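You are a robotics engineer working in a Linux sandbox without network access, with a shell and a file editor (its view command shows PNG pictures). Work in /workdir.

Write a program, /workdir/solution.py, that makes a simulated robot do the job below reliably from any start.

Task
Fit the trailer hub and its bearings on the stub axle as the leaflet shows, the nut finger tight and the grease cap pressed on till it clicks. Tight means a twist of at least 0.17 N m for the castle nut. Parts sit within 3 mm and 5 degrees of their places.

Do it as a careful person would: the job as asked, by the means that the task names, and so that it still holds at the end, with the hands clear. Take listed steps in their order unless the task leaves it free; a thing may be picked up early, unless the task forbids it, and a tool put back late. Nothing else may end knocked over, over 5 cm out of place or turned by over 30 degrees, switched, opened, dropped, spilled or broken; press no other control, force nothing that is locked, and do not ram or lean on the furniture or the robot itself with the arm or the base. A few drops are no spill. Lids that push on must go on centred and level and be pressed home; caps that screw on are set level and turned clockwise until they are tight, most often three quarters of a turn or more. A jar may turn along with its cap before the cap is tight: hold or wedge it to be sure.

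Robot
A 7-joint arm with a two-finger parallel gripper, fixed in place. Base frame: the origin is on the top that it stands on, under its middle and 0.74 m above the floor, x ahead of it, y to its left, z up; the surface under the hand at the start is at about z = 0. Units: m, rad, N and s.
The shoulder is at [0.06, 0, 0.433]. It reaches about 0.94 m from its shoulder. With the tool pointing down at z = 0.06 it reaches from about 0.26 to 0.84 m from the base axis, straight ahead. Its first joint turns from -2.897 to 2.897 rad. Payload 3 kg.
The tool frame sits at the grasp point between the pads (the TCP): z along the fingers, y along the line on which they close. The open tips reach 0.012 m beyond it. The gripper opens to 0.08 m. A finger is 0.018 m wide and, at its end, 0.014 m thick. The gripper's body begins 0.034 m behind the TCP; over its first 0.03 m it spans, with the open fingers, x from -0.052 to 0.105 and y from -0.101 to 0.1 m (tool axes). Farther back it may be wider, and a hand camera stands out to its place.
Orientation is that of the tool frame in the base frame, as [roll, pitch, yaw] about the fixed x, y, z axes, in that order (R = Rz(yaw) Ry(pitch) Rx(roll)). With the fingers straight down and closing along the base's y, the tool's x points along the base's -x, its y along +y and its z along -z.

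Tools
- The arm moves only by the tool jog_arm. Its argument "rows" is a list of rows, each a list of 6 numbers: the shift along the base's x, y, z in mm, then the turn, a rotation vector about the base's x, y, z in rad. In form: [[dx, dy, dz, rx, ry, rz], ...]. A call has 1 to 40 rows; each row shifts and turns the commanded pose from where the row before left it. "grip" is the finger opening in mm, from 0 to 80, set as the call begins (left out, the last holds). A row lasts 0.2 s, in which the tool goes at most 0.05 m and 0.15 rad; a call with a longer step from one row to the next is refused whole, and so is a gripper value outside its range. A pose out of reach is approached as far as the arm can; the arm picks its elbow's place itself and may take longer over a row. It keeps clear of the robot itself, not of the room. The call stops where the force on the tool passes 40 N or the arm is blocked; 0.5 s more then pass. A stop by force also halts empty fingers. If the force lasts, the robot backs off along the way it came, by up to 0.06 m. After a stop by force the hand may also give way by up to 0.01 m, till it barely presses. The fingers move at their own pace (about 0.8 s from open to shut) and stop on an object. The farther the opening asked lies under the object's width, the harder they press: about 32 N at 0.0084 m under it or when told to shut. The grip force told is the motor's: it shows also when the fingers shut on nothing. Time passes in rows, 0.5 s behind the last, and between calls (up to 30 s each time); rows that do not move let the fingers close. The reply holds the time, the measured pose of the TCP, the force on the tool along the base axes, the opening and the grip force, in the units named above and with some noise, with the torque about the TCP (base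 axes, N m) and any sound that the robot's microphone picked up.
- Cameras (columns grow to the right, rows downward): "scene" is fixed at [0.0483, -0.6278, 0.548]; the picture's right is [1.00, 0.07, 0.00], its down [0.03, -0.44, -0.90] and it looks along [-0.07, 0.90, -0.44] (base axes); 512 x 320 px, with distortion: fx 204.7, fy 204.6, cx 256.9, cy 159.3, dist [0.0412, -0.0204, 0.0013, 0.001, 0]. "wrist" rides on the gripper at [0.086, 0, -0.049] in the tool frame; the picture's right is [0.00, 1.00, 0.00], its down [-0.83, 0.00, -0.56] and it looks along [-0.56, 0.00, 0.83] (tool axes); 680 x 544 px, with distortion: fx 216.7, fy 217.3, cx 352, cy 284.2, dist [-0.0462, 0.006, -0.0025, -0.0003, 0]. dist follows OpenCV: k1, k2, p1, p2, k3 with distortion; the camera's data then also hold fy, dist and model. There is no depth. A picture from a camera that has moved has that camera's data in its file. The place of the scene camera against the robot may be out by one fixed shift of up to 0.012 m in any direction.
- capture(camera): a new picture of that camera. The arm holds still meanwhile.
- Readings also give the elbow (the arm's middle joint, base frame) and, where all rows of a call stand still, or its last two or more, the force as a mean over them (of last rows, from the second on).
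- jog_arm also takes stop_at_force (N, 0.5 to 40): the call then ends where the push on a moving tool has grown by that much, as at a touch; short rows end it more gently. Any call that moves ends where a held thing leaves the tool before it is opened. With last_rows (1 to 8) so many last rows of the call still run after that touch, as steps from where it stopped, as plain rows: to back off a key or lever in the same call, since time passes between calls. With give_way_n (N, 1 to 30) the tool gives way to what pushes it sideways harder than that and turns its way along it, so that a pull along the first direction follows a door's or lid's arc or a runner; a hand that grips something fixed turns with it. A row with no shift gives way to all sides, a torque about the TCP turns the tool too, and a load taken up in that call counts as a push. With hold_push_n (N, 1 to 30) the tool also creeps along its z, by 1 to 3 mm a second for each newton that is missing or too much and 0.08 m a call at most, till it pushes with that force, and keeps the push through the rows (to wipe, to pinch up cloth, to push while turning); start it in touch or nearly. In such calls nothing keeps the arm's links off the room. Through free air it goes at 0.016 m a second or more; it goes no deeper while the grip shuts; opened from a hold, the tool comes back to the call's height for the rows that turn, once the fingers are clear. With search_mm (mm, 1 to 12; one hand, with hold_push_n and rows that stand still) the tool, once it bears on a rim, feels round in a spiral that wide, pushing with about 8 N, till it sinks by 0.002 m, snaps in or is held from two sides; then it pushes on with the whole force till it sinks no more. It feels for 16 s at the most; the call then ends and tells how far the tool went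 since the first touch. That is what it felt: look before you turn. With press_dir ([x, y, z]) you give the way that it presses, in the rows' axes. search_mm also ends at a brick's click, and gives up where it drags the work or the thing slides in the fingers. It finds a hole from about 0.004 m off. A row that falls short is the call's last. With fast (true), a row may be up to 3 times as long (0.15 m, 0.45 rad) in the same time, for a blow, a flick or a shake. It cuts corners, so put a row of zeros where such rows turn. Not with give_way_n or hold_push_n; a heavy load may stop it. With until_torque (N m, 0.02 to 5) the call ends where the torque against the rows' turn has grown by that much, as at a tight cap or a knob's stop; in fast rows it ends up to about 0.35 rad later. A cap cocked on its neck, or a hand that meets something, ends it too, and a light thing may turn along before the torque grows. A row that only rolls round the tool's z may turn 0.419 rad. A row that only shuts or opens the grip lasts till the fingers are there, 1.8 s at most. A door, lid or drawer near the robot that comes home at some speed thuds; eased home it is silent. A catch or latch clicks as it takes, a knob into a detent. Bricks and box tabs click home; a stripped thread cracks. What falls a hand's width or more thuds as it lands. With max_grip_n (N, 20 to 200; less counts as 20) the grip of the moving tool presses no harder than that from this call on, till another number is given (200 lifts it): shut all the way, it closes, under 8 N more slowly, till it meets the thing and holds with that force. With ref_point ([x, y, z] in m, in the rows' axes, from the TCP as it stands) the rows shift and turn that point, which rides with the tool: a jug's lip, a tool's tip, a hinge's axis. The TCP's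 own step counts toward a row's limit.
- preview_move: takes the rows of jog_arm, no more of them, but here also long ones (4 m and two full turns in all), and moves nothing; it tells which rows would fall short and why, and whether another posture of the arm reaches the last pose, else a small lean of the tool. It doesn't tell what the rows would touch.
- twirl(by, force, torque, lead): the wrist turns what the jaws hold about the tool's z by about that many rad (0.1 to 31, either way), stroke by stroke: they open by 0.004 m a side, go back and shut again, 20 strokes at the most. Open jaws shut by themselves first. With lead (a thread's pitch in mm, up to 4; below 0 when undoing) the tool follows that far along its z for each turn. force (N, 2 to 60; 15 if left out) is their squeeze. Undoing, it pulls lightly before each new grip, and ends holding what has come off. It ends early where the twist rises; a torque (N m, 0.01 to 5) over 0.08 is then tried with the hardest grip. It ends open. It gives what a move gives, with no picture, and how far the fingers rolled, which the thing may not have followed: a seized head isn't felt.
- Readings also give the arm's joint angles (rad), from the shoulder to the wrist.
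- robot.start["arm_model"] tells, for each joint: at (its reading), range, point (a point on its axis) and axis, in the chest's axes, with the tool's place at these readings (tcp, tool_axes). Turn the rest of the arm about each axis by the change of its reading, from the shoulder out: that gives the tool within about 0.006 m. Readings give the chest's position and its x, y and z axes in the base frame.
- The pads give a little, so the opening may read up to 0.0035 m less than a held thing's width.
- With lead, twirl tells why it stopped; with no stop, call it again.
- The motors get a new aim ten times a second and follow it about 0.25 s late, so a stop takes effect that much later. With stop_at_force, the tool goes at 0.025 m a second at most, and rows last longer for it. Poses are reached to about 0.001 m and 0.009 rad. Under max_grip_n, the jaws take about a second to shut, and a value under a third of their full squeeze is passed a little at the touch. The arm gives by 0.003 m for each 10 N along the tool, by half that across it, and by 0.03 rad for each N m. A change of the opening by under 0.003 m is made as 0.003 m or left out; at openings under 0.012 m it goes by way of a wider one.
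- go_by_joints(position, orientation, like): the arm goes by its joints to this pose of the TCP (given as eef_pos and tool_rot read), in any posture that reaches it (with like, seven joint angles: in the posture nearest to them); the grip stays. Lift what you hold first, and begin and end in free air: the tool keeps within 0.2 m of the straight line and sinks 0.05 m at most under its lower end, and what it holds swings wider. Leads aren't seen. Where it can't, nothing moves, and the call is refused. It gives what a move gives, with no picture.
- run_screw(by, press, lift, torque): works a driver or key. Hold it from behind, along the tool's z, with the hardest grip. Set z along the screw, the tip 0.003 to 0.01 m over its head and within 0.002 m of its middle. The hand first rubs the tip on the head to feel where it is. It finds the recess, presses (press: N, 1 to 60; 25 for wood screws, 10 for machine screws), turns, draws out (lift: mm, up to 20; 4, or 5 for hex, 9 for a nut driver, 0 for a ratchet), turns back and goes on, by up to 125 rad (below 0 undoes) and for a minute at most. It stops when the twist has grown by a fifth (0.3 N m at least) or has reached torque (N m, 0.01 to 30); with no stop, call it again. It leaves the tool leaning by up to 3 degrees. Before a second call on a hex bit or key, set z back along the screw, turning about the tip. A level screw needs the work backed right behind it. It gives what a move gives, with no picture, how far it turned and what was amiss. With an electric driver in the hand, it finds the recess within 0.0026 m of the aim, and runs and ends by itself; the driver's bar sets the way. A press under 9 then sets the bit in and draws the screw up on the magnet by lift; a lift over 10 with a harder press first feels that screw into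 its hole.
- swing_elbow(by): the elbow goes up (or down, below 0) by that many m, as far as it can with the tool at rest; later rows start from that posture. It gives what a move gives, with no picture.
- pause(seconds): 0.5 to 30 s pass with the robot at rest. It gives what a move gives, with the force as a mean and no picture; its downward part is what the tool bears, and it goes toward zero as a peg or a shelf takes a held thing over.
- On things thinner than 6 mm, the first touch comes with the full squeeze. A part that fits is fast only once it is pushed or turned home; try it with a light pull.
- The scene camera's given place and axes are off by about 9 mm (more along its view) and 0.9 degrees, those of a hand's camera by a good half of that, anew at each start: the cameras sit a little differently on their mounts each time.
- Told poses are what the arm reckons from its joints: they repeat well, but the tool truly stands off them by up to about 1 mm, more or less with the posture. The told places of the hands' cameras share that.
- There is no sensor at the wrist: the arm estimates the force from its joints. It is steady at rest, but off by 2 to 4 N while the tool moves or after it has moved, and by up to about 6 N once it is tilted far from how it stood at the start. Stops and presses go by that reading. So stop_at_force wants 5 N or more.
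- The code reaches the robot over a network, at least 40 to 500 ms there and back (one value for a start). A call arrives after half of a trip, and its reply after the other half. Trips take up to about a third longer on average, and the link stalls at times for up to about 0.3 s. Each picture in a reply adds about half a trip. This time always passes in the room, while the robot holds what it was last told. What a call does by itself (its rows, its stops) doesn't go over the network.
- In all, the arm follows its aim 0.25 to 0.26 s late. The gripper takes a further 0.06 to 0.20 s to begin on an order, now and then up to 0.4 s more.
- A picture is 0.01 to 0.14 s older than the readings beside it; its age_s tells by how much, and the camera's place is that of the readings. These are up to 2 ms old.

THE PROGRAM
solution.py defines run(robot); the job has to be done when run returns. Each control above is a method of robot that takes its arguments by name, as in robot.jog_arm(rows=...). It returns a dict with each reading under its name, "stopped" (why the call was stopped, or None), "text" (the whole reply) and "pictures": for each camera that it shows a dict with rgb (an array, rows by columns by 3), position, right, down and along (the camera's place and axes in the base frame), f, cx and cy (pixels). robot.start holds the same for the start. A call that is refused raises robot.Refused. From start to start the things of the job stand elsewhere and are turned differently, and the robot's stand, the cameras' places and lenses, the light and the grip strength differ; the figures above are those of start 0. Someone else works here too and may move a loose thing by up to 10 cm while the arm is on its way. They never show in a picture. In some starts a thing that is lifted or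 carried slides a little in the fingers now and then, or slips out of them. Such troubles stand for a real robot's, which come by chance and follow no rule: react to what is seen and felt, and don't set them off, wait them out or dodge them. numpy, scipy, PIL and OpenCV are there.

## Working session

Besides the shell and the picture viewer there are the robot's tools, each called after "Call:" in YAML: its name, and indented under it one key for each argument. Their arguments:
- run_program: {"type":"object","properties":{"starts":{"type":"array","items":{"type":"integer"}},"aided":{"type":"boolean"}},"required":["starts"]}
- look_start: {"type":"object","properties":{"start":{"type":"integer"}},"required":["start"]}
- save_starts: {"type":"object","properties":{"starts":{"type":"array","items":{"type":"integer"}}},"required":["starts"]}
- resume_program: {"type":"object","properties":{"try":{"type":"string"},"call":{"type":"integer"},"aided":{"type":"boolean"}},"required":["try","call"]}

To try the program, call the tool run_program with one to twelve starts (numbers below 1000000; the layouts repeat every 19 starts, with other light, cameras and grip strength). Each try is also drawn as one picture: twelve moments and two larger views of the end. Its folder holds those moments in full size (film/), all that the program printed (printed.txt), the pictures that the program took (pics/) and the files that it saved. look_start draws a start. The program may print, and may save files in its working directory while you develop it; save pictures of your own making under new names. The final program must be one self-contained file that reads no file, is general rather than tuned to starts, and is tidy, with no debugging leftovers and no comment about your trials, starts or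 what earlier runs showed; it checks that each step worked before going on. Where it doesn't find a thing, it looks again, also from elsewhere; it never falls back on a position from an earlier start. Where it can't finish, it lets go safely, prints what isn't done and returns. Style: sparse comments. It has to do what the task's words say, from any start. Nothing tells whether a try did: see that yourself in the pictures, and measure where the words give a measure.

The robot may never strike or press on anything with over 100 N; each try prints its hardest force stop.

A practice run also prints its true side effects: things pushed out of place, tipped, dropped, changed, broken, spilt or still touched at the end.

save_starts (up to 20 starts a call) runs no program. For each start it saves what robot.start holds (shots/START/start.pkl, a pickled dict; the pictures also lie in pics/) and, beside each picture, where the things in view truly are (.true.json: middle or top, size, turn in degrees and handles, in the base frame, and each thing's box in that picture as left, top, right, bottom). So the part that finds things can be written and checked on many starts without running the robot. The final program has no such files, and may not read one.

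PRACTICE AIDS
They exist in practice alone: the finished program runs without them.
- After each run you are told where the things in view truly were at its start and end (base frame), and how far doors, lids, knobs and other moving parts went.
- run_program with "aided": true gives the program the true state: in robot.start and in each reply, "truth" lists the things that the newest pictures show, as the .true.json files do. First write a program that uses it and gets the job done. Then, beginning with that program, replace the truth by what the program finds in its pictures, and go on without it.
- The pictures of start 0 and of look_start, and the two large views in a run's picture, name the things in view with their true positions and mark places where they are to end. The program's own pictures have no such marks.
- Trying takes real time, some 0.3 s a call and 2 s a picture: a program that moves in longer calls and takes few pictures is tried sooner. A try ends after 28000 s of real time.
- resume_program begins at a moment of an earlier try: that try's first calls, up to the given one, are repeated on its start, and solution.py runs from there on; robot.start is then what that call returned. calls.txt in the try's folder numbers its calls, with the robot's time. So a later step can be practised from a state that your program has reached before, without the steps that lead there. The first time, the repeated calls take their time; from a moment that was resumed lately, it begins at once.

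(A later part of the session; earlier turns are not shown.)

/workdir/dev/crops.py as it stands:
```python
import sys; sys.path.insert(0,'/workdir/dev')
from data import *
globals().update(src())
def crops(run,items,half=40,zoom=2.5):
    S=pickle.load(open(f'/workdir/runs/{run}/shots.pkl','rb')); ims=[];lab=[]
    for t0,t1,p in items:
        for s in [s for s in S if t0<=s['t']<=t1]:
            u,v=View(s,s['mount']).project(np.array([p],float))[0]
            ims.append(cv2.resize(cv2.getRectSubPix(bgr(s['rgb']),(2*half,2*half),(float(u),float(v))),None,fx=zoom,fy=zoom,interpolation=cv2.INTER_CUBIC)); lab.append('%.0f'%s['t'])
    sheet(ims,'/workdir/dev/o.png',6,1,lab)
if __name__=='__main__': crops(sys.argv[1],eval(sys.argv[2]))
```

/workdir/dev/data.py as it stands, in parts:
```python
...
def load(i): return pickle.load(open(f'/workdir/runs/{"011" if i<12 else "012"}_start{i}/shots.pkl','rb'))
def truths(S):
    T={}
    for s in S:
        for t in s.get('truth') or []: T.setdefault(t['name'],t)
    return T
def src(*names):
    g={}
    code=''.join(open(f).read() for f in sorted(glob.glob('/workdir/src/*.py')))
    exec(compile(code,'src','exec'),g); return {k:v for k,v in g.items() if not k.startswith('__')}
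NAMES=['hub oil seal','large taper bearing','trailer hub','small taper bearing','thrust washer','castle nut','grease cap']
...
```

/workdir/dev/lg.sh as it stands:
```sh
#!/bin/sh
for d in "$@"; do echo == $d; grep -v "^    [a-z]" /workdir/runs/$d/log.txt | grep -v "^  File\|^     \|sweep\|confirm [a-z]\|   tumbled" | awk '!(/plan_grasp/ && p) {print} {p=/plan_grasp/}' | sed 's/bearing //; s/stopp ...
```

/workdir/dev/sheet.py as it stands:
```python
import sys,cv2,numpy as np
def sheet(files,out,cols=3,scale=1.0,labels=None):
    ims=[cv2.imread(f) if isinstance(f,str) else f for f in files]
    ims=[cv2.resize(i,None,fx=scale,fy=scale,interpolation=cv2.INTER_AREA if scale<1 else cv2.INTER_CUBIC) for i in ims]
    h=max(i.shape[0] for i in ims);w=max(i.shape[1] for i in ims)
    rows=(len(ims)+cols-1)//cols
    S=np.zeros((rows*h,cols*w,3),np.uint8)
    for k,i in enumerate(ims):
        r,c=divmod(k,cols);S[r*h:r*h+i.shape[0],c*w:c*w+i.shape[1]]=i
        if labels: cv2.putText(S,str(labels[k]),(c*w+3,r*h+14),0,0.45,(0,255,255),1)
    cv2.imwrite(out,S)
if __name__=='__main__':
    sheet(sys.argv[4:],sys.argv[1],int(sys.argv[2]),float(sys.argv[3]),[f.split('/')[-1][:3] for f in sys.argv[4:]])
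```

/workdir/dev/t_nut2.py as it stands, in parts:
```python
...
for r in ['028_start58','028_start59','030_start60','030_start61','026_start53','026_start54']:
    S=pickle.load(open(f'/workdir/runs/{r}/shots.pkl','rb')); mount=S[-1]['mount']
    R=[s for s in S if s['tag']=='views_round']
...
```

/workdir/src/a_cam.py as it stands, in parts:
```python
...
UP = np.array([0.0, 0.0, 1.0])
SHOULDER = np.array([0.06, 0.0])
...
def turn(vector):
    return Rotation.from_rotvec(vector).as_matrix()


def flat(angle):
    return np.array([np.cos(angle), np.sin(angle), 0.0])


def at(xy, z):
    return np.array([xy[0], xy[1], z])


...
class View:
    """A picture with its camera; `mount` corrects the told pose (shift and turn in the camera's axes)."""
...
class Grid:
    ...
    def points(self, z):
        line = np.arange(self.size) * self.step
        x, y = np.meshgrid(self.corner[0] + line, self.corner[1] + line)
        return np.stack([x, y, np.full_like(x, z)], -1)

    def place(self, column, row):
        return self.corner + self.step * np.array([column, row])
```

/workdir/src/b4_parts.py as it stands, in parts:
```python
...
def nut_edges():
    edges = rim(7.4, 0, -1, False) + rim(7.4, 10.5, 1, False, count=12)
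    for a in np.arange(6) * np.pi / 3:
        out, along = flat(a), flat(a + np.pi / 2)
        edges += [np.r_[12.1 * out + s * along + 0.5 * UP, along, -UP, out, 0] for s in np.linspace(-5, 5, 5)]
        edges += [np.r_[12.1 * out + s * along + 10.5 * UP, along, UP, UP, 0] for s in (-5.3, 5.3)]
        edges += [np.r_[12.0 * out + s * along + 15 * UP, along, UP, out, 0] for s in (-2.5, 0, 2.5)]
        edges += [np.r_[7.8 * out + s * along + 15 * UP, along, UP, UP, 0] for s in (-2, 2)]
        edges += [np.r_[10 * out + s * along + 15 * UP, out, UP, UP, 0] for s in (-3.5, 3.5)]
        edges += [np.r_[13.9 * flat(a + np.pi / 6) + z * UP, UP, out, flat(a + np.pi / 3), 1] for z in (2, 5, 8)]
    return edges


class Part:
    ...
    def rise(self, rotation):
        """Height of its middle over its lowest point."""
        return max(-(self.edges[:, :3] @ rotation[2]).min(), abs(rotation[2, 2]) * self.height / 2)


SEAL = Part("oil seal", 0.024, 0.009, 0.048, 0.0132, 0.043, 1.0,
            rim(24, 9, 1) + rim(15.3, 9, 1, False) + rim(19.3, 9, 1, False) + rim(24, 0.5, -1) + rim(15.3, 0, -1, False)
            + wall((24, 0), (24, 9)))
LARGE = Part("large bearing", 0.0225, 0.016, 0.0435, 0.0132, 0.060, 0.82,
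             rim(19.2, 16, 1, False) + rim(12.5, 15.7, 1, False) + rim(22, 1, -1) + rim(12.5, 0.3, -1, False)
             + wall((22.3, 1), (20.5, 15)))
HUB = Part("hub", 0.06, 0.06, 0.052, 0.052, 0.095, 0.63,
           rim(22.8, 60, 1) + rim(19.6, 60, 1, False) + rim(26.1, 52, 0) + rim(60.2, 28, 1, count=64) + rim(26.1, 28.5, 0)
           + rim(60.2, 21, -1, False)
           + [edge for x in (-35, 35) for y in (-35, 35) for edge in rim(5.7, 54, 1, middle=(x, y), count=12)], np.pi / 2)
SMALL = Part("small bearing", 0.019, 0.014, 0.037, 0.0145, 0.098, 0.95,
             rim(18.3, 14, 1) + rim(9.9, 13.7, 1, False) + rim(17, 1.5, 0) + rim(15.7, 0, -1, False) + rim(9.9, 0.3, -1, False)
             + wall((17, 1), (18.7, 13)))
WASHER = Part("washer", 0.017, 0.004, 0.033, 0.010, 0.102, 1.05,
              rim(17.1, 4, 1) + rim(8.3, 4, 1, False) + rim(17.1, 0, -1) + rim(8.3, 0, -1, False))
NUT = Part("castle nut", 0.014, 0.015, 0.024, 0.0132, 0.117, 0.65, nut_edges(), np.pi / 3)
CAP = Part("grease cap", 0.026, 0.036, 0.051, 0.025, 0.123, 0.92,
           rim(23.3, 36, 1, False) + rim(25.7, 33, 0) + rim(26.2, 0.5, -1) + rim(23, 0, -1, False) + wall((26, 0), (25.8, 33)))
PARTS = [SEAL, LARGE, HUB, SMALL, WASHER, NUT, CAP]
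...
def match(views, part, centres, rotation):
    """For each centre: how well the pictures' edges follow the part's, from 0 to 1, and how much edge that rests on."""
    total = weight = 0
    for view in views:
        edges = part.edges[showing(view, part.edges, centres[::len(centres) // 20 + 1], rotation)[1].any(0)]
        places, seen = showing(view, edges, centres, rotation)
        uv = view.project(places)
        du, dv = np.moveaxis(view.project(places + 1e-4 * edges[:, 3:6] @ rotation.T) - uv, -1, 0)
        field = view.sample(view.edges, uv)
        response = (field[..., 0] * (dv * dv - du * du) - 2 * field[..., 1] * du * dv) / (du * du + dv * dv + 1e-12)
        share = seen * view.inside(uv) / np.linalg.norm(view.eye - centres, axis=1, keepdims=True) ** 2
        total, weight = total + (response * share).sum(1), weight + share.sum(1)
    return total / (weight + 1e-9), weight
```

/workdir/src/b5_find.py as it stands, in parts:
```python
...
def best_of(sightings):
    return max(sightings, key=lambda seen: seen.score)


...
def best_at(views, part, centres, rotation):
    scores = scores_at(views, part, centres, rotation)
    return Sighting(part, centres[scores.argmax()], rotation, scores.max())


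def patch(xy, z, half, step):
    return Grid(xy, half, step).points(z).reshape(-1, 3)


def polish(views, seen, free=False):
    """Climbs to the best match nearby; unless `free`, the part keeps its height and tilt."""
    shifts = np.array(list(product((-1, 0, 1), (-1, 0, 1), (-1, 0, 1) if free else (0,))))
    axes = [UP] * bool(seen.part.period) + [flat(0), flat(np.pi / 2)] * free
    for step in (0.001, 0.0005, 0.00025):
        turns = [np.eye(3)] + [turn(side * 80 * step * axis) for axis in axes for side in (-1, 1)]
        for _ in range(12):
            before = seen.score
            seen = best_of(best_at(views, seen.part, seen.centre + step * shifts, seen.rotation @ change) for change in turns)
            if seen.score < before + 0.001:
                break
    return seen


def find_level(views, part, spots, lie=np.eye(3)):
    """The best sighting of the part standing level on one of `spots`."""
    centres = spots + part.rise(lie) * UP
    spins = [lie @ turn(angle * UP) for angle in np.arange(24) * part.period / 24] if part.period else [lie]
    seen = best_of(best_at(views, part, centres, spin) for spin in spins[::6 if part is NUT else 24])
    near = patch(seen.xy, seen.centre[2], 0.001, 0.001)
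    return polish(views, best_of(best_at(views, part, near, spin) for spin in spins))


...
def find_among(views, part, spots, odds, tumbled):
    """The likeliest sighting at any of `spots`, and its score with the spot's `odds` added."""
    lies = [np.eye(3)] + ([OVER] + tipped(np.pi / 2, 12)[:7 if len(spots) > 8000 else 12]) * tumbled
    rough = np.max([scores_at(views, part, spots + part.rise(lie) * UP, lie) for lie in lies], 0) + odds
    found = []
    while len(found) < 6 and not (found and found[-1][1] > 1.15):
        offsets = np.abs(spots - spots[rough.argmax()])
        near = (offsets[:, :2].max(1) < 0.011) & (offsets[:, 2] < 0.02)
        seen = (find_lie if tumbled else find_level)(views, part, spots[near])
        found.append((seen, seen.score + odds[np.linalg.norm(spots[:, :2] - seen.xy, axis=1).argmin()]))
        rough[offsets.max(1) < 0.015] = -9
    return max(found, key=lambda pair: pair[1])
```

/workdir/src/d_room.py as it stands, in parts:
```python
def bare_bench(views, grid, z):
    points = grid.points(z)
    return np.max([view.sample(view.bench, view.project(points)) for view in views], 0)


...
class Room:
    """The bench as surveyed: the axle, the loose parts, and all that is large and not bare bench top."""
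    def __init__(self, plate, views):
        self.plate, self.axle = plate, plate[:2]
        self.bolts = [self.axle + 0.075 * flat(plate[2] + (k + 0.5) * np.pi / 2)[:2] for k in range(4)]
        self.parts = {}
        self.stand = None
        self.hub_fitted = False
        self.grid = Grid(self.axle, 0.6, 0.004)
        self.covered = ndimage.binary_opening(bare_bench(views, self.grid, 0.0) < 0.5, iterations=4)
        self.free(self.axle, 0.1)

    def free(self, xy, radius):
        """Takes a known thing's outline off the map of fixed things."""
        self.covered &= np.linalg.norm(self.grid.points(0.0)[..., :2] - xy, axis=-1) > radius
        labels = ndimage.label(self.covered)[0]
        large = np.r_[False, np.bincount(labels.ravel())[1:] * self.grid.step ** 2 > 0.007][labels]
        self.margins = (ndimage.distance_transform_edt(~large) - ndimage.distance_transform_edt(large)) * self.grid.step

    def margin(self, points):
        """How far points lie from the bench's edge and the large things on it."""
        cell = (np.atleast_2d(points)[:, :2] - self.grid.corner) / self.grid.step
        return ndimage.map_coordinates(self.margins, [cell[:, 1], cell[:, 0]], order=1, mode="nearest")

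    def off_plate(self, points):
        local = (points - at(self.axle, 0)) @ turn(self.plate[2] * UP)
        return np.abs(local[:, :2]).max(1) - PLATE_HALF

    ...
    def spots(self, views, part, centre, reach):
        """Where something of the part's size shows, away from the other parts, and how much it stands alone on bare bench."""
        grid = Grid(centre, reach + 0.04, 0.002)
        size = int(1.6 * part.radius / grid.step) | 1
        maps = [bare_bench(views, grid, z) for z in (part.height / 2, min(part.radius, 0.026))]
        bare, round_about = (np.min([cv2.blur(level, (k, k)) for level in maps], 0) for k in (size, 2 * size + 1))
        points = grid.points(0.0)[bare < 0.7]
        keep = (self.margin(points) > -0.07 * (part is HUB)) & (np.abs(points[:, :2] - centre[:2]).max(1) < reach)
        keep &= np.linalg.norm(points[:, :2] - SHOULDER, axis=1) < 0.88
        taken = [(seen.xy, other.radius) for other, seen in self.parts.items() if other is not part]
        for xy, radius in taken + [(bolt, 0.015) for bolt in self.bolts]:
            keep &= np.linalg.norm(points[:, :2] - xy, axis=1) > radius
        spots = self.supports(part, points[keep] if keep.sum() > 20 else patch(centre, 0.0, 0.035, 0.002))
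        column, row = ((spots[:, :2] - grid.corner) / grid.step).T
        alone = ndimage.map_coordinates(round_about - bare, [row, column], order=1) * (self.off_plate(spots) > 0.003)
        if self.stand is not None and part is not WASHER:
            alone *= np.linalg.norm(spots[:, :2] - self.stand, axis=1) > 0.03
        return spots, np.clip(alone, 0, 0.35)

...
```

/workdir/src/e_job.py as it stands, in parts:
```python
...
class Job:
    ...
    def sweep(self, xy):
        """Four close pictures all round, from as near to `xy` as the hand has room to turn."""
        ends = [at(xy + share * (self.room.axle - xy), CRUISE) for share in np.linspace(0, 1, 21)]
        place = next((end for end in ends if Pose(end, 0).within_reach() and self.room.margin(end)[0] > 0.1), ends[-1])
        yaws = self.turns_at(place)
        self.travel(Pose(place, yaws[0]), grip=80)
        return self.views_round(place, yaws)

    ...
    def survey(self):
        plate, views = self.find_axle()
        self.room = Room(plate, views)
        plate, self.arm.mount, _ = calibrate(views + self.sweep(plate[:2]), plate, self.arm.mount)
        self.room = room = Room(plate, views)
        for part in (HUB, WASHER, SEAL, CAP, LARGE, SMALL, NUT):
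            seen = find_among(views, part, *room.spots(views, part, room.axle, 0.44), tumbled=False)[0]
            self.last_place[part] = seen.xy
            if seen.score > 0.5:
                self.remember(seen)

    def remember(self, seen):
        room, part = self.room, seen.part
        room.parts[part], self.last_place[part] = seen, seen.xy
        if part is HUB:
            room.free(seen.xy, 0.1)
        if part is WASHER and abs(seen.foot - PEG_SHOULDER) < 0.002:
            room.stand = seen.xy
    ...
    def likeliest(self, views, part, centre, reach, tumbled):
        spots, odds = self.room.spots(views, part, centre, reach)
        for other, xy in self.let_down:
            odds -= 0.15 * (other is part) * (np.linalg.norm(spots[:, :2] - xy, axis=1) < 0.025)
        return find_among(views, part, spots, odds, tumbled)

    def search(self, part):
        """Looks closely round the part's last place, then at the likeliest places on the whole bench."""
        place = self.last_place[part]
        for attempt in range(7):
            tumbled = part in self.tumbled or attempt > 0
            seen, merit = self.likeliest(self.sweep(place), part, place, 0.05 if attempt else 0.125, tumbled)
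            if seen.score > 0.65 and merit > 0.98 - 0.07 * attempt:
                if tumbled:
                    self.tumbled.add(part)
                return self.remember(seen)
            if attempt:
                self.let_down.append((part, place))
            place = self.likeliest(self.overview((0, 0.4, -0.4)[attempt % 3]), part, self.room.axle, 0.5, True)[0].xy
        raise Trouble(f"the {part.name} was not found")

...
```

```bash
cd /workdir && python3 - <<'EOF'
import re
p='src/b4_parts.py'; s=open(p).read()
s=s.replace("""        edges += [np.r_[12.1 * out + s * along + 10.5 * UP, along, UP, UP, 0] for s in (-5.3, 5.3)]
""","""        edges += [np.r_[12.1 * out + s * along + 10.5 * UP, along, UP, out, 0] for s in (-5.3, 5.3)]
        edges += [np.r_[12.0 * out + s * along + 13 * UP, UP, out, out, 0] for s in (-3.5, 3.5)]
""").replace("out, flat(a + np.pi / 3), 1] for z in (2, 5, 8)]","out, flat(a + np.pi / 3), 0] for z in (2, 5, 8)]")
s=s.replace("0.117, 0.65, nut_edges()","0.117, 0.58, nut_edges()")
s=s.replace("""    return total / (weight + 1e-9), weight
""","""    return total / (weight + 0.5 * len(part.edges)), weight
""")
open(p,'w').write(s)
p='src/b5_find.py'; s=open(p).read()
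old=s[s.index("def polish"):s.index("def find_level")]
new='''def polish(views, seen, free=False):
    """Climbs to the best match nearby; the part's foot keeps its height, and unless `free` the part keeps its tilt."""
    part, shifts = seen.part, patch((0, 0), 0.0, 1, 1)
    axes = [UP] * bool(part.period) + [flat(0), flat(np.pi / 2)] * free
    for step in (0.001, 0.0005, 0.00025):
        for _ in range(12):
            before = seen
            lies = [seen.rotation] + [seen.rotation @ turn(side * 80 * step * axis) for axis in axes for side in (-1, 1)]
            seen = best_of(best_at(views, part, at(seen.xy, seen.foot + part.rise(lie)) + step * shifts, lie) for lie in lies)
            if seen.score < before.score + 0.001:
                break
    return seen


'''
s=s.replace(old,new)
open(p,'w').write(s)
p='src/d_room.py'; s=open(p).read()
s=s.replace("""        keep &= np.linalg.norm(points[:, :2] - SHOULDER, axis=1) < 0.88
""","""        keep &= (np.abs(np.linalg.norm(points[:, :2] - SHOULDER, axis=1) - 0.5) < 0.38) & (points[:, 0] > -0.05)
""")
open(p,'w').write(s)
EOF
time python3 dev/t_hunt.py 030_start61 028_start58 | cut -c1-150 | head -42
```

```text
030_start61  1.15/1.50 e1 1.05/1.34 e2 0.87/1.22 e1 0.95/1.30 e2 0.99/1.34 e2 0.97/1.32 e2 0.98/1.33 e2 13s
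   117.9 large low 1.25/1.60 tilt 180 ([0.0, -1.0, 0.0], 180) 2s
   179.4 large low 1.00/1.35 tilt 0 ([0.0, -2.0, 0.0], 0) 1s
   254.0 castl low 0.60/0.92 tilt 92 ([-1.0, -1.0, 1.0], 90) 7s
   283.1 castl high 0.78/1.13 tilt 90 ([-0.0, -0.0, 1.0], 90) 13s
   320.4 castl low 0.68/1.03 tilt 90 ([-0.0, -2.0, 0.0], 90) 6s
   350.4 castl high 1.03/1.34 tilt 50 ([-57.0, -310.0, 2.0], 90) 9s
   381.7 castl low 0.64/0.86 tilt 74 ([-131.0, 70.0, 2.0], 90) 8s
   463.9 castl low 0.60/0.80 tilt 74 ([-131.0, 70.0, 2.0], 90) 9s
   540.9 castl low 0.56/0.76 tilt 82 ([-137.0, 64.0, 1.0], 90) 8s
   584.2 castl low 0.45/0.72 tilt 88 ([-334.0, -128.0, 1.0], 90) 9s
   628.2 castl low 0.69/0.69 tilt 85 ([-161.0, -21.0, 1.0], 90) 9s
   653.8 castl low 0.42/0.72 tilt 90 ([-334.0, -125.0, 1.0], 90) 9s
   695.7 castl low 0.47/0.75 tilt 89 ([-334.0, -127.0, 1.0], 90) 9s
   745.6 castl low 0.72/0.72 tilt 90 ([-160.0, -22.0, 1.0], 90) 9s
028_start58  0.96/1.31 e1 0.99/1.34 e0 0.78/1.13 e1 0.97/1.32 e1 1.00/1.35 e2 0.83/1.18 e2 0.66/1.01 e1 13s
   112.4 castl low 0.72/1.04 tilt 93 ([1.0, -0.0, 0.0], 90) 7s
   199.7 castl low 1.05/1.38 tilt 97 ([1.0, -1.0, 1.0], 90) 4s
   273.2 castl low 1.37/1.72 tilt 180 [0.364 0.272 0.008] 3s
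   334.6 castl low 1.04/1.39 tilt 0 ([0.0, 1.0, -1.0], 0) 3s
   406.1 large low 1.11/1.45 tilt 180 [0.307 0.208 0.008] 2s
   431.4 large low 1.07/1.40 tilt 180 [0.313 0.268 0.008] 2s
   485.7 large low 1.05/1.40 tilt 180 [0.322 0.28  0.008] 2s
   555.2 large low 1.19/1.54 tilt 180 ([0.0, 0.0, 0.0], 180) 2s
   626.0 large low 1.17/1.52 tilt 180 ([1.0, 0.0, 0.0], 180) 2s
real	2m43.098s
user	2m43.494s
sys	0m0.403s
```

```bash
cd /workdir && python3 dev/crops.py 030_start61 "[(350,364,(.449,-.411,.012)),(0,20,(.449,-.411,.012)),(381,394,(.375,-.031,.012))]"
```

```text
(no output)
```

View /workdir/dev/o.png

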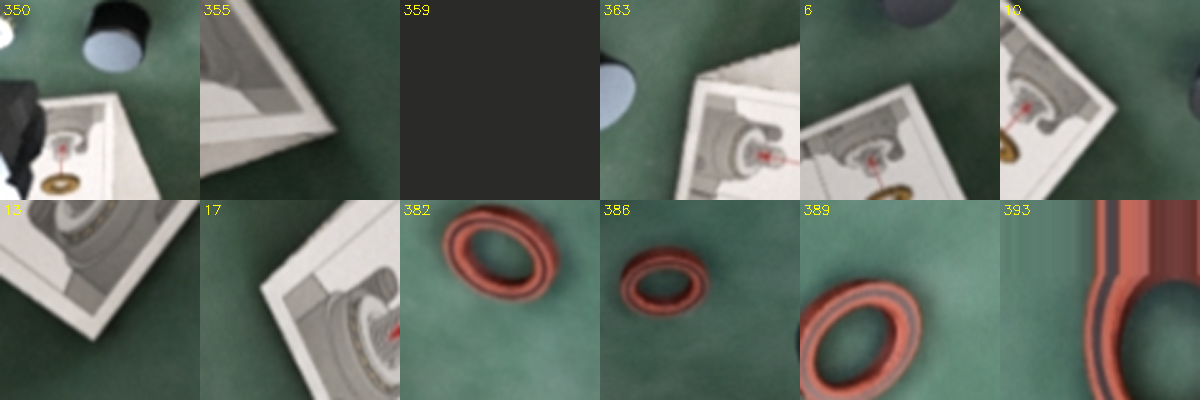

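```bash
cd /workdir && python3 - <<'EOF'
p='src/d_room.py'; s=open(p).read()
s=s.replace("""        self.covered = ndimage.binary_opening(bare_bench(views, self.grid, 0.0) < 0.5, iterations=4)
        self.free(self.axle, 0.1)

    def free(self, xy, radius):
        \"\"\"Takes a known thing's outline off the map of fixed things.\"\"\"
        self.covered &= np.linalg.norm(self.grid.points(0.0)[..., :2] - xy, axis=-1) > radius
        labels = ndimage.label(self.covered)[0]
""","""        self.covered = bare_bench(views, self.grid, 0.0) < 0.5
        self.clutter = ndimage.binary_dilation(bare_bench(views, self.grid, 0.012) < 0.5, iterations=2)
        self.free(self.axle, 0.1)

    def free(self, xy, radius):
        \"\"\"Takes a known thing's outline off the maps of fixed things.\"\"\"
        outside = np.linalg.norm(self.grid.points(0.0)[..., :2] - xy, axis=-1) > radius
        self.covered &= outside
        self.clutter &= outside
        labels = ndimage.label(ndimage.binary_opening(self.covered, iterations=4))[0]
""")
s=s.replace("""        cell = (np.atleast_2d(points)[:, :2] - self.grid.corner) / self.grid.step
        return ndimage.map_coordinates(self.margins, [cell[:, 1], cell[:, 0]], order=1, mode="nearest")
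""","""        return self.grid.read(self.margins, np.atleast_2d(points))
""")
s=s.replace("""        column, row = ((spots[:, :2] - grid.corner) / grid.step).T
        alone = ndimage.map_coordinates(round_about - bare, [row, column], order=1) * (self.off_plate(spots) > 0.003)
""","""        alone = grid.read(round_about - bare, spots) * (self.off_plate(spots) > 0.003)
""")
open(p,'w').write(s)
p='src/a_cam.py'; s=open(p).read()
s=s.replace("""        return self.corner + self.step * np.array([column, row])
""","""        return self.corner + self.step * np.array([column, row])

    def read(self, values, points):
        column, row = ((points[:, :2] - self.corner) / self.step).T
        return ndimage.map_coordinates(values.astype(float), [row, column], order=1, mode="nearest")
""")
open(p,'w').write(s)
p='src/e_job.py'; s=open(p).read()
s=s.replace("""            if seen.score > 0.5:
                self.remember(seen)

    def remember(self, seen):
        room, part = self.room, seen.part
        room.parts[part], self.last_place[part] = seen, seen.xy
        if part is HUB:
            room.free(seen.xy, 0.1)
""","""            if seen.score > 0.5:
                self.remember(seen)
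                room.free(seen.xy, 0.1 if part is HUB else part.radius + 0.025)

    def remember(self, seen):
        room, part = self.room, seen.part
        room.parts[part], self.last_place[part] = seen, seen.xy
""")
s=s.replace("""        spots, odds = self.room.spots(views, part, centre, reach)
        for other""","""        room = self.room
        spots, odds = room.spots(views, part, centre, reach)
        odds -= 0.3 * room.grid.read(room.clutter, spots) + 0.4 * np.linalg.norm(spots[:, :2] - self.last_place[part], axis=1)
        for other""")
s=s.replace("if seen.score > 0.65 and merit > 0.98 - 0.07 * attempt:","if seen.score > 0.55 and merit > 0.9 - 0.06 * attempt:")
open(p,'w').write(s)
p='src/b5_find.py'; s=open(p).read()
s=s.replace("""        found.append((seen, seen.score + odds[np.linalg.norm(spots[:, :2] - seen.xy, axis=1).argmin()]))
""","""        propped = abs(np.sin(2 * seen.tilt)) > 0.5
        found.append((seen, seen.score - 0.15 * propped + odds[np.linalg.norm(spots[:, :2] - seen.xy, axis=1).argmin()]))
""")
open(p,'w').write(s)
EOF
cat > dev/t_hunt.py <<'EOF'
import sys,time; sys.path.insert(0,'/workdir/dev')
from data import *
globals().update(src())
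P=dict(zip(NAMES,PARTS))
class J(Job):
    def __init__(s): s.last_place={}; s.let_down=[]
for r in sys.argv[1:]:
    r,_,tmax=r.partition(':'); tmax=float(tmax or 1e9)
    S=pickle.load(open(f'/workdir/runs/{r}/shots.pkl','rb')); mount,plate=S[-1]['mount'],S[-1]['plate']
    V=[View(s,mount) for s in S[:4]]; job=J(); job.room=room=Room(plate,V)
    t0=time.time(); T=truths(S[:4]); line=''
    for part in (HUB, WASHER, SEAL, CAP, LARGE, SMALL, NUT):
        s,m=find_among(V,part,*room.spots(V,part,room.axle,0.44),False); job.remember(s); room.free(s.xy, 0.1 if part is HUB else part.radius + 0.025)
        line+=' %.2f/%.2f e%.0f'%(s.score,m,1000*np.linalg.norm(s.centre-T[NAMES[PARTS.index(part)]]['centre']))
    print(r,line,'%.0fs'%(time.time()-t0))
    R=[s for s in S[8:] if s['tag']=='views_round' and s['t']<tmax]
    for k in range(0,len(R)-3,4):
        ss=R[k:k+4]; V=[View(s,mount) for s in ss]; part=P[ss[0]['part']]; t=truths(ss).get(ss[0]['part']); t0=time.time()
        high=ss[0]['p'][2]>0.2; room.hub_fitted=r<'027' and PARTS.index(part)>2 or r>'031' and PARTS.index(part)>2
        for o in PARTS[:PARTS.index(part)]*(not '027'<r<'031'): room.parts.pop(o,None)
        if not high: job.last_place[part]=ss[0]['p'][:2]
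        s,m=job.likeliest(V,part,room.axle,0.5,True) if high else job.likeliest(V,part,ss[0]['p'],0.125,True)
        print('  ',ss[0]['t'],part.name[:5],'high' if high else 'low','%.2f/%.2f tilt %.0f'%(s.score,m,np.degrees(s.tilt)),t and (((s.centre-t['centre'])*1000).round(0).tolist(),t['tilt']) or s.centre.round(3),'%.0fs'%(time.time()-t0))
EOF
(python3 dev/t_hunt.py 030_start61:400 026_start56:700 > /tmp/a.txt 2>&1 &) ; python3 dev/t_hunt.py 028_start59 026_start53 026_start54 026_start55| cut -c1-150; sleep 20; cut -c1-150 /tmp/a.txt
```

```text
028_start59  1.19/1.54 e1 1.06/1.40 e2 0.92/1.25 e3 1.02/1.37 e3 1.03/1.29 e3 1.11/1.46 e1 0.90/1.25 e1 15s
   118.0 castl low 1.14/1.48 tilt 0 ([1.0, 1.0, -1.0], 0) 1s
   197.8 castl low 1.07/1.35 tilt 91 ([0.0, 1.0, 0.0], 90) 1s
   273.3 castl low 1.53/1.87 tilt 180 ([0.0, 1.0, -0.0], 180) 2s
   319.8 castl low 1.54/1.89 tilt 180 ([1.0, 1.0, -0.0], 180) 1s
   400.4 castl low 0.83/1.13 tilt 98 ([2.0, 2.0, 1.0], 90) 6s
   475.3 castl low 0.32/0.00 tilt 95 ([2.0, 208.0, 1.0], 90) 5s
026_start53  1.16/1.51 e2 1.05/1.30 e1 0.89/1.24 e1 0.97/1.32 e1 1.05/1.40 e1 0.87/1.22 e2 0.95/1.30 e1 15s
   80.7 oil s low 1.01/1.32 tilt 0 ([-1.0, 0.0, -1.0], 0) 4s
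   358.8 small low 1.04/1.39 tilt 0 ([-1.0, 0.0, 0.0], 0) 2s
   400.4 small low 1.00/1.35 tilt 0 ([-1.0, 0.0, 0.0], 0) 2s
026_start54  1.14/1.49 e3 1.06/1.41 e0 0.90/1.23 e1 1.00/1.35 e1 0.97/1.29 e1 1.07/1.42 e0 1.03/1.38 e1 15s
026_start55  0.88/1.23 e1 0.93/1.28 e1 0.81/1.16 e2 0.96/1.31 e0 0.90/1.24 e2 0.98/1.33 e0 0.63/0.98 e1 14s
030_start61  1.15/1.50 e1 1.05/1.34 e2 0.87/1.22 e1 0.95/1.30 e2 0.99/1.34 e2 0.97/1.32 e2 0.98/1.33 e2 15s
   117.9 large low 1.25/1.59 tilt 180 ([0.0, -1.0, 0.0], 180) 1s
   179.4 large low 1.00/1.35 tilt 0 ([0.0, -2.0, 0.0], 0) 1s
   254.0 castl low 0.60/0.91 tilt 92 ([-1.0, -1.0, 1.0], 90) 7s
   283.1 castl high 0.78/1.13 tilt 90 ([-0.0, -0.0, 1.0], 90) 14s
   320.4 castl low 0.55/0.48 tilt 125 ([-94.0, 60.0, 2.0], 90) 6s
   350.4 castl high 0.62/0.92 tilt 90 ([-1.0, -2.0, 1.0], 90) 14s
   381.7 castl low 0.56/0.65 tilt 85 ([-96.0, 41.0, 1.0], 90) 9s
026_start56  1.16/1.51 e1 1.06/1.36 e1 0.91/1.26 e1 0.91/1.26 e1 0.99/1.34 e2 1.04/1.39 e2 0.95/1.30 e1 15s
   678.6 greas low 0.54/0.51 tilt 85 ([146.0, -247.0, 11.0], 91) 9s
```

```bash
cd /workdir && python3 - <<'EOF'
p='src/d_room.py'; s=open(p).read()
old=s[s.index("        self.covered = bare_bench"):s.index("        large = np.r_")]
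new='''        self.covered = ndimage.binary_opening(bare_bench(views, self.grid, 0.0) < 0.5, iterations=4)
        self.clutter = ndimage.binary_dilation(bare_bench(views, self.grid, 0.012) < 0.5, iterations=2)
        self.clutter &= self.grid.beyond(self.axle, 0.1)
        self.free(self.axle, 0.1)

    def free(self, xy, radius):
        """Takes a known thing's outline off the map of fixed things."""
        self.covered &= self.grid.beyond(xy, radius)
        labels = ndimage.label(self.covered)[0]
'''
s=s.replace(old,new); open(p,'w').write(s)
p='src/a_cam.py'; s=open(p).read()
s=s.replace("""    def read(self, values""","""    def beyond(self, xy, radius):
        return np.linalg.norm(self.points(0.0)[..., :2] - xy, axis=-1) > radius

    def read(self, values""")
open(p,'w').write(s)
p='src/e_job.py'; s=open(p).read()
s=s.replace("""                room.free(seen.xy, 0.1 if part is HUB else part.radius + 0.025)
""","""                room.clutter &= room.grid.beyond(seen.xy, part.radius + 0.025)
""").replace("""        room.parts[part], self.last_place[part] = seen, seen.xy
""","""        room.parts[part], self.last_place[part] = seen, seen.xy
        if part is HUB:
            room.free(seen.xy, 0.1)
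""")
open(p,'w').write(s)
EOF
sed -i 's/room.free(s.xy, 0.1 if part is HUB else part.radius + 0.025)/room.clutter \&= room.grid.beyond(s.xy, part.radius + 0.025)/' dev/t_hunt.py
cat src/*.py dev/spy.py > solution.py && python3 -c "import ast;ast.parse(open('solution.py').read())"
```

```text
(no output)
```

Call:
run_program:
  starts: [62,63,64,65,66,67,68,69,70,71]
  aided: true

```text
start 62: the program ran to its end; ended at 705 s after 246 calls; force stops 0; side effects: none; picture: runs/031_start62/film.png
truly, at the start (base frame, m): hub oil seal middle [0.415, 0.355, 0.005], turned 108.0 degrees; large taper bearing middle [0.634, 0.252, 0.008], turned 124.0 degrees; trailer hub middle [0.254, -0.073, 0.03], turned -108.0 degrees; small taper bearing middle [0.384, 0.238, 0.007], turned -163.0 degrees; thrust washer middle [0.6, 0.175, 0.018], turned -135.0 degrees; castle nut middle [0.443, -0.03, 0.008], turned -67.0 degrees; grease cap middle [0.52, 0.126, 0.018], turned 150.0 degrees
truly, at the end (base frame, m): trailer hub middle [0.414, 0.082, 0.065], turned -108.0 degrees; grease cap middle [0.414, 0.082, 0.105], turned 146.0 degrees; hub leaflet middle [0.598, -0.133, 0.133], turned -149.0 degrees
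Done: the hub is fitted, the nut is tight and the cap is on.

start 63: the program ran to its end; ended at 875 s after 379 calls; force stops 0; side effects: none; picture: runs/031_start63/film.png
truly, at the start (base frame, m): hub oil seal middle [0.121, 0.547, 0.005], turned 43.0 degrees; large taper bearing middle [0.392, 0.505, 0.008], turned 22.0 degrees; trailer hub middle [0.337, 0.185, 0.03], turned 99.0 degrees; small taper bearing middle [0.215, 0.54, 0.007], turned -124.0 degrees; thrust washer middle [0.3, 0.548, 0.018], turned -90.0 degrees; castle nut middle [0.065, 0.397, 0.008], turned -76.0 degrees; grease cap middle [0.327, 0.315, 0.018], turned -110.0 degrees
truly, at the end (base frame, m): trailer hub middle [0.234, 0.35, 0.065], turned 99.0 degrees; small taper bearing middle [0.235, 0.35, 0.091], turned -125.0 degrees; thrust washer middle [0.234, 0.35, 0.1], turned -94.0 degrees; grease cap middle [0.327, 0.315, 0.018], turned -110.0 degrees; hub leaflet middle [0.572, 0.373, 0.133], turned -88.0 degrees
Stopped: the castle nut was not found. Not fitted: castle nut, grease cap.

start 64: the program ran to its end; ended at 636 s after 237 calls; force stops 1, the hardest at 58 N; side effects: none; picture: runs/031_start64/film.png
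truly, at the start (base frame, m): hub oil seal middle [0.329, 0.14, 0.005], turned 109.0 degrees; large taper bearing middle [0.305, 0.331, 0.008], turned -121.0 degrees; trailer hub middle [0.349, 0.68, 0.03], turned -98.0 degrees; small taper bearing middle [0.189, 0.299, 0.007], turned 50.0 degrees; thrust washer middle [0.25, 0.252, 0.018], turned 90.0 degrees; castle nut middle [0.351, 0.205, 0.008], turned 58.0 degrees; grease cap middle [0.399, 0.32, 0.018], turned 121.0 degrees; hub leaflet middle [-0.004, 0.485, 0.133], turned 90.0 degrees
truly, at the end (base frame, m): trailer hub middle [0.315, 0.45, 0.065], turned -98.0 degrees; grease cap middle [0.315, 0.45, 0.105], turned 121.0 degrees; hub leaflet middle [-0.004, 0.485, 0.133], turned 90.0 degrees
Done: the hub is fitted, the nut is tight and the cap is on.

start 65: the program ran to its end; ended at 864 s after 338 calls; force stops 1, the hardest at 40 N; side effects: none; picture: runs/031_start65/film.png
truly, at the start (base frame, m): hub oil seal middle [0.685, 0.333, 0.005], turned -144.0 degrees; large taper bearing middle [0.461, 0.283, 0.008], turned 19.0 degrees; trailer hub middle [0.311, -0.015, 0.03], turned -153.0 degrees; small taper bearing middle [0.655, 0.128, 0.007], turned 73.0 degrees; thrust washer middle [0.67, 0.246, 0.018], turned -135.0 degrees; castle nut middle [0.431, 0.055, 0.008], turned -34.0 degrees; grease cap middle [0.359, 0.237, 0.018], turned -171.0 degrees; hub leaflet middle [0.742, -0.039, 0.133], turned -135.0 degrees
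truly, at the end (base frame, m): trailer hub middle [0.485, 0.152, 0.065], turned -153.0 degrees; grease cap middle [0.485, 0.152, 0.105], turned -171.0 degrees; hub leaflet middle [0.742, -0.039, 0.133], turned -135.0 degrees
Done: the hub is fitted, the nut is tight and the cap is on.

start 66: the program ran to its end; ended at 767 s after 292 calls; force stops 2, the hardest at 60 N; side effects: none; picture: runs/031_start66/film.png
truly, at the start (base frame, m): hub oil seal middle [0.116, 0.497, 0.005], turned 35.0 degrees; large taper bearing middle [0.185, 0.609, 0.008], turned 179.0 degrees; trailer hub middle [0.261, 0.152, 0.03], turned 78.0 degrees; small taper bearing middle [0.241, 0.5, 0.007], turned 103.0 degrees; thrust washer middle [0.3, 0.548, 0.018], turned -90.0 degrees; castle nut middle [0.387, 0.565, 0.008], turned -126.0 degrees; grease cap middle [0.379, 0.298, 0.018], turned -163.0 degrees
truly, at the end (base frame, m): trailer hub middle [0.235, 0.35, 0.065], turned 78.0 degrees; grease cap middle [0.235, 0.35, 0.105], turned -163.0 degrees; hub leaflet middle [0.539, 0.44, 0.133], turned -89.0 degrees
Done: the hub is fitted, the nut is tight and the cap is on.

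start 67: the program ran to its end; ended at 629 s after 241 calls; force stops 2, the hardest at 40 N; side effects: none; picture: runs/031_start67/film.png
truly, at the start (base frame, m): hub oil seal middle [0.52, 0.326, 0.005], turned -131.0 degrees; large taper bearing middle [0.632, 0.36, 0.008], turned 50.0 degrees; trailer hub middle [0.289, 0.239, 0.03], turned 31.0 degrees; small taper bearing middle [0.349, 0.394, 0.007], turned 154.0 degrees; thrust washer middle [0.635, 0.281, 0.018], turned -135.0 degrees; castle nut middle [0.411, 0.044, 0.008], turned 113.0 degrees; grease cap middle [0.462, -0.066, 0.018], turned -135.0 degrees; hub leaflet middle [0.742, 0.075, 0.133], turned -134.0 degrees
truly, at the end (base frame, m): trailer hub middle [0.449, 0.187, 0.065], turned 32.0 degrees; grease cap middle [0.449, 0.187, 0.105], turned -135.0 degrees; hub leaflet middle [0.742, 0.075, 0.133], turned -134.0 degrees
Done: the hub is fitted, the nut is tight and the cap is on.

start 68: the program ran to its end; ended at 994 s after 389 calls; force stops 0; side effects: none; picture: runs/031_start68/film.png
truly, at the start (base frame, m): hub oil seal middle [0.211, 0.448, 0.005], turned 135.0 degrees; large taper bearing middle [0.098, 0.497, 0.008], turned -97.0 degrees; trailer hub middle [0.329, 0.215, 0.03], turned 98.0 degrees; small taper bearing middle [0.216, 0.593, 0.007], turned 96.0 degrees; thrust washer middle [0.3, 0.548, 0.018], turned -90.0 degrees; castle nut middle [0.137, 0.637, 0.008], turned -158.0 degrees; grease cap middle [0.411, 0.401, 0.018], turned -101.0 degrees
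truly, at the end (base frame, m): trailer hub middle [0.235, 0.35, 0.065], turned -144.0 degrees; grease cap middle [0.235, 0.35, 0.105], turned -96.0 degrees; hub leaflet middle [0.57, 0.281, 0.133], turned -89.0 degrees
Done: the hub is fitted, the nut is tight and the cap is on.

start 69: the program ran to its end; ended at 752 s after 273 calls; force stops 0; side effects: none; picture: runs/031_start69/film.png
truly, at the start (base frame, m): hub oil seal middle [0.689, 0.19, 0.005], turned -42.0 degrees; large taper bearing middle [0.615, 0.094, 0.008], turned 54.0 degrees; trailer hub middle [0.393, 0.308, 0.03], turned -51.0 degrees; small taper bearing middle [0.575, 0.342, 0.007], turned -76.0 degrees; thrust washer middle [0.706, 0.281, 0.018], turned -135.0 degrees; castle nut middle [0.557, 0.056, 0.008], turned -145.0 degrees; grease cap middle [0.427, 0.08, 0.018], turned 109.0 degrees
truly, at the end (base frame, m): trailer hub middle [0.519, 0.187, 0.065], turned -51.0 degrees; grease cap middle [0.519, 0.187, 0.105], turned 109.0 degrees; hub leaflet middle [0.709, -0.052, 0.133], turned -134.0 degrees
Done: the hub is fitted, the nut is tight and the cap is on.

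start 70: the program ran to its end; ended at 867 s after 350 calls; force stops 0; side effects: none; picture: runs/031_start70/film.png
truly, at the start (base frame, m): hub oil seal middle [0.301, 0.628, 0.005], turned -65.0 degrees; large taper bearing middle [0.161, 0.678, 0.008], turned 170.0 degrees; trailer hub middle [0.17, 0.32, 0.03], turned 148.0 degrees; small taper bearing middle [0.16, 0.601, 0.007], turned 8.0 degrees; thrust washer middle [0.25, 0.698, 0.018], turned -90.0 degrees; castle nut middle [0.123, 0.778, 0.008], turned 164.0 degrees; grease cap middle [0.085, 0.557, 0.018], turned 25.0 degrees
truly, at the end (base frame, m): trailer hub middle [0.185, 0.5, 0.065], turned 147.0 degrees; grease cap middle [0.185, 0.5, 0.105], turned 24.0 degrees; hub leaflet middle [0.478, 0.548, 0.133], turned -91.0 degrees
Done: the hub is fitted, the nut is tight and the cap is on.

start 71: the program ran to its end; ended at 644 s after 232 calls; force stops 1, the hardest at 40 N; side effects: none; picture: runs/031_start71/film.png
truly, at the start (base frame, m): hub oil seal middle [0.102, 0.347, 0.005], turned -17.0 degrees; large taper bearing middle [0.419, 0.549, 0.008], turned 43.0 degrees; trailer hub middle [0.23, 0.154, 0.03], turned 143.0 degrees; small taper bearing middle [0.275, 0.477, 0.007], turned 30.0 degrees; thrust washer middle [0.3, 0.548, 0.018], turned -90.0 degrees; castle nut middle [0.353, 0.601, 0.008], turned -168.0 degrees; grease cap middle [0.185, 0.612, 0.018], turned 151.0 degrees; hub leaflet middle [0.503, 0.232, 0.133], turned -83.0 degrees
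truly, at the end (base frame, m): trailer hub middle [0.235, 0.35, 0.065], turned 143.0 degrees; grease cap middle [0.235, 0.35, 0.105], turned 151.0 degrees; hub leaflet middle [0.503, 0.232, 0.133], turned -83.0 degrees
Done: the hub is fitted, the nut is tight and the cap is on.
```

```bash
cd /workdir; sh dev/lg.sh 031_start63 031_start68 | grep -v "thread_on\|twirl\|creep"
```

```text
== 031_start63
29 survey [0.2344 0.3498 0.0049] [ 1.9  1.7 -8.6  0.3 -0.4  3. ] 
56 pick oil seal width 0.0395 force 2.5 offset [ 0.  -0.2  8.4]
113 press_home oil seal proud -0.3
113 fit min seal force 1.8
122 confirm None
122 pick FAILED large bearing
141 likeliest merit 1.40 large sc 1.11 tilt 0 at [0.407, 0.555, 0.008] err [-1.3, 0.6, 0.0] true tilt 0
171 pick large width 0.0444 force 19.8 offset [-0.4  0.2  4.8]
222 press_home large proud -0.3
245 pick hub width 0.0522 force 20.7 offset [-0.5 -0.3 22. ]
301 press_home hub proud -0.2
323 pick small width 0.036 force 18.9 offset [-0.4 -0.3  7.2]
363 press_home small proud 0.2
380 pick washer width 0.0329 force 17.6 offset [ 0.4 -0.4  7.9]
410 press_home washer proud 0.3
431 pick castle nut width 0.0234 force 19.4 offset [0.2 0.2 5. ]
  ! 433.2 held thing left the tool [0.064 0.397 0.143] 0.0101
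  ~ 433.2 thud
456 likeliest merit 0.69 castle nut sc 0.74 tilt 180 at [0.191, 0.37, 0.016] err [1.5, -0.1, -1.5] true tilt 180
484 overview [ 1.3  0.2 -0.2  2.2  0.1  0.7 -3. ]
484 likeliest merit 0.72 castle nut sc 0.80 tilt 89 at [0.269, 0.409, 0.022] err [79.7, 38.8, 3.5] true tilt 180
518 likeliest merit 0.48 castle nut sc 0.57 tilt 84 at [0.295, 0.376, 0.022] err [105.9, 5.8, 3.7] true tilt 180
547 overview [ 1.6  0.3 -0.5  2.2  0.2  0.7 -3.3]
547 likeliest merit 0.76 castle nut sc 0.80 tilt 81 at [0.174, 0.36, 0.022] err [-15.3, -10.2, 4.1] true tilt 180
579 likeliest merit 0.48 castle nut sc 0.52 tilt 89 at [0.172, 0.379, 0.023] err [-17.1, 8.8, 4.8] true tilt 180
608 overview [ 1.5  0.2 -0.4  2.2  0.1  0.7 -2.7]
608 likeliest merit 0.81 castle nut sc 0.67 tilt 90 at [0.116, 0.37, 0.013] err [-73.1, 0.1, -4.5] true tilt 180
642 likeliest merit 0.53 castle nut sc 0.57 tilt 104 at [0.151, 0.377, 0.014] err [-38.1, 6.6, -4.4] true tilt 180
669 overview [ 1.6  0.3 -0.5  2.2  0.2  0.7 -3.1]
669 likeliest merit 0.75 castle nut sc 0.81 tilt 91 at [0.519, 0.118, 0.013] err [330.2, -252.4, -4.5] true tilt 180
704 likeliest merit 0.37 castle nut sc 0.59 tilt 82 at [0.552, 0.12, 0.015] err [362.9, -250.4, -3.5] true tilt 180
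735 overview [ 1.6  0.3 -0.5  2.2  0.2  0.8 -3.3]
735 likeliest merit 0.78 castle nut sc 0.69 tilt 84 at [0.229, 0.263, 0.013] err [39.7, -106.7, -5.2] true tilt 180
768 likeliest merit 0.58 castle nut sc 0.67 tilt 93 at [0.276, 0.319, 0.076] err [86.7, -51.4, 57.7] true tilt 180
795 overview [ 1.5  0.3 -0.4  2.2  0.2  0.7 -2.7]
795 likeliest merit 0.77 castle nut sc 0.63 tilt 103 at [0.122, 0.313, 0.014] err [-67.1, -56.7, -4.4] true tilt 180
830 likeliest merit 0.45 castle nut sc 0.50 tilt 88 at [0.165, 0.332, 0.012] err [-23.6, -37.9, -5.5] true tilt 180
856 overview [ 1.6  0.3 -0.5  2.2  0.2  0.7 -3.1]
856 likeliest merit 0.70 castle nut sc 0.66 tilt 127 at [0.19, 0.273, 0.014] err [0.9, -97.2, -3.7] true tilt 180
== 031_start68
29 survey [0.2348 0.3504 0.0072] [ -3.4   0.9   1.4   8.  -11.    1.7] 
65 pick oil seal width 0.0403 force 2.0 offset [ 0.  -0.3  8.7]
124 press_home oil seal proud -0.4
124 fit min seal force 1.8
143 pick large width 0.044 force 19.0 offset [ 0.6 -0.   4.7]
193 press_home large proud -0.2
213 pick hub width 0.0518 force 18.9 offset [-0.4 -0.1 22.5]
  ! 216.7 held thing left the tool [0.248 0.331 0.183] 0.0322
254 press_home hub proud -6.5
271 likeliest merit 0.81 hub sc 0.52 tilt 6 at [0.334, 0.222, 0.03] err [-0.2, 6.7, -0.2] true tilt 0
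301 overview [ 0.9  0.2  0.2  2.2 -0.1  0.7  1.6]
301 likeliest merit 1.42 hub sc 1.13 tilt 0 at [0.336, 0.216, 0.03] err [1.5, 0.7, 0.0] true tilt 0
346 likeliest merit 1.66 hub sc 1.38 tilt 0 at [0.334, 0.216, 0.03] err [0.0, 0.7, 0.0] true tilt 0
373 pick hub width 0.0518 force 18.7 offset [-0.2  0.3 22. ]
422 press_home hub proud -0.2
444 pick small width 0.0369 force 18.4 offset [-0.7 -0.1  6.5]
479 press_home small proud 0.4
498 pick washer width 0.0332 force 17.2 offset [-0.4  0.2  8.5]
  ! 499.4 held thing left the tool [0.3   0.549 0.14 ] 0.0146
521 likeliest merit 1.39 washer sc 1.07 tilt 0 at [0.289, 0.617, 0.002] err [-0.9, 1.0, 0.0] true tilt 0
546 pick washer width 0.0325 force 18.6 offset [ 0.5 -0.5 11.7]
  ! 547.7 held thing left the tool [0.289 0.616 0.144] 0.0229
  ~ 547.7 thud
572 likeliest merit 1.42 washer sc 1.08 tilt 0 at [0.316, 0.622, 0.002] err [0.0, 0.7, 0.0] true tilt 0
590 pick washer width 0.0325 force 18.2 offset [ 0.3  0.5 10.9]
622 press_home washer proud 0.0
641 pick castle nut width 0.0236 force 18.6 offset [-0.2 -0.2  5.2]
834 press_home castle nut proud 0.1
860 pick grease cap width 0.0508 force 17.7 offset [0.3 0.2 6.9]
  ~ 990.1 snap
992 press_home grease cap proud 0.4
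```

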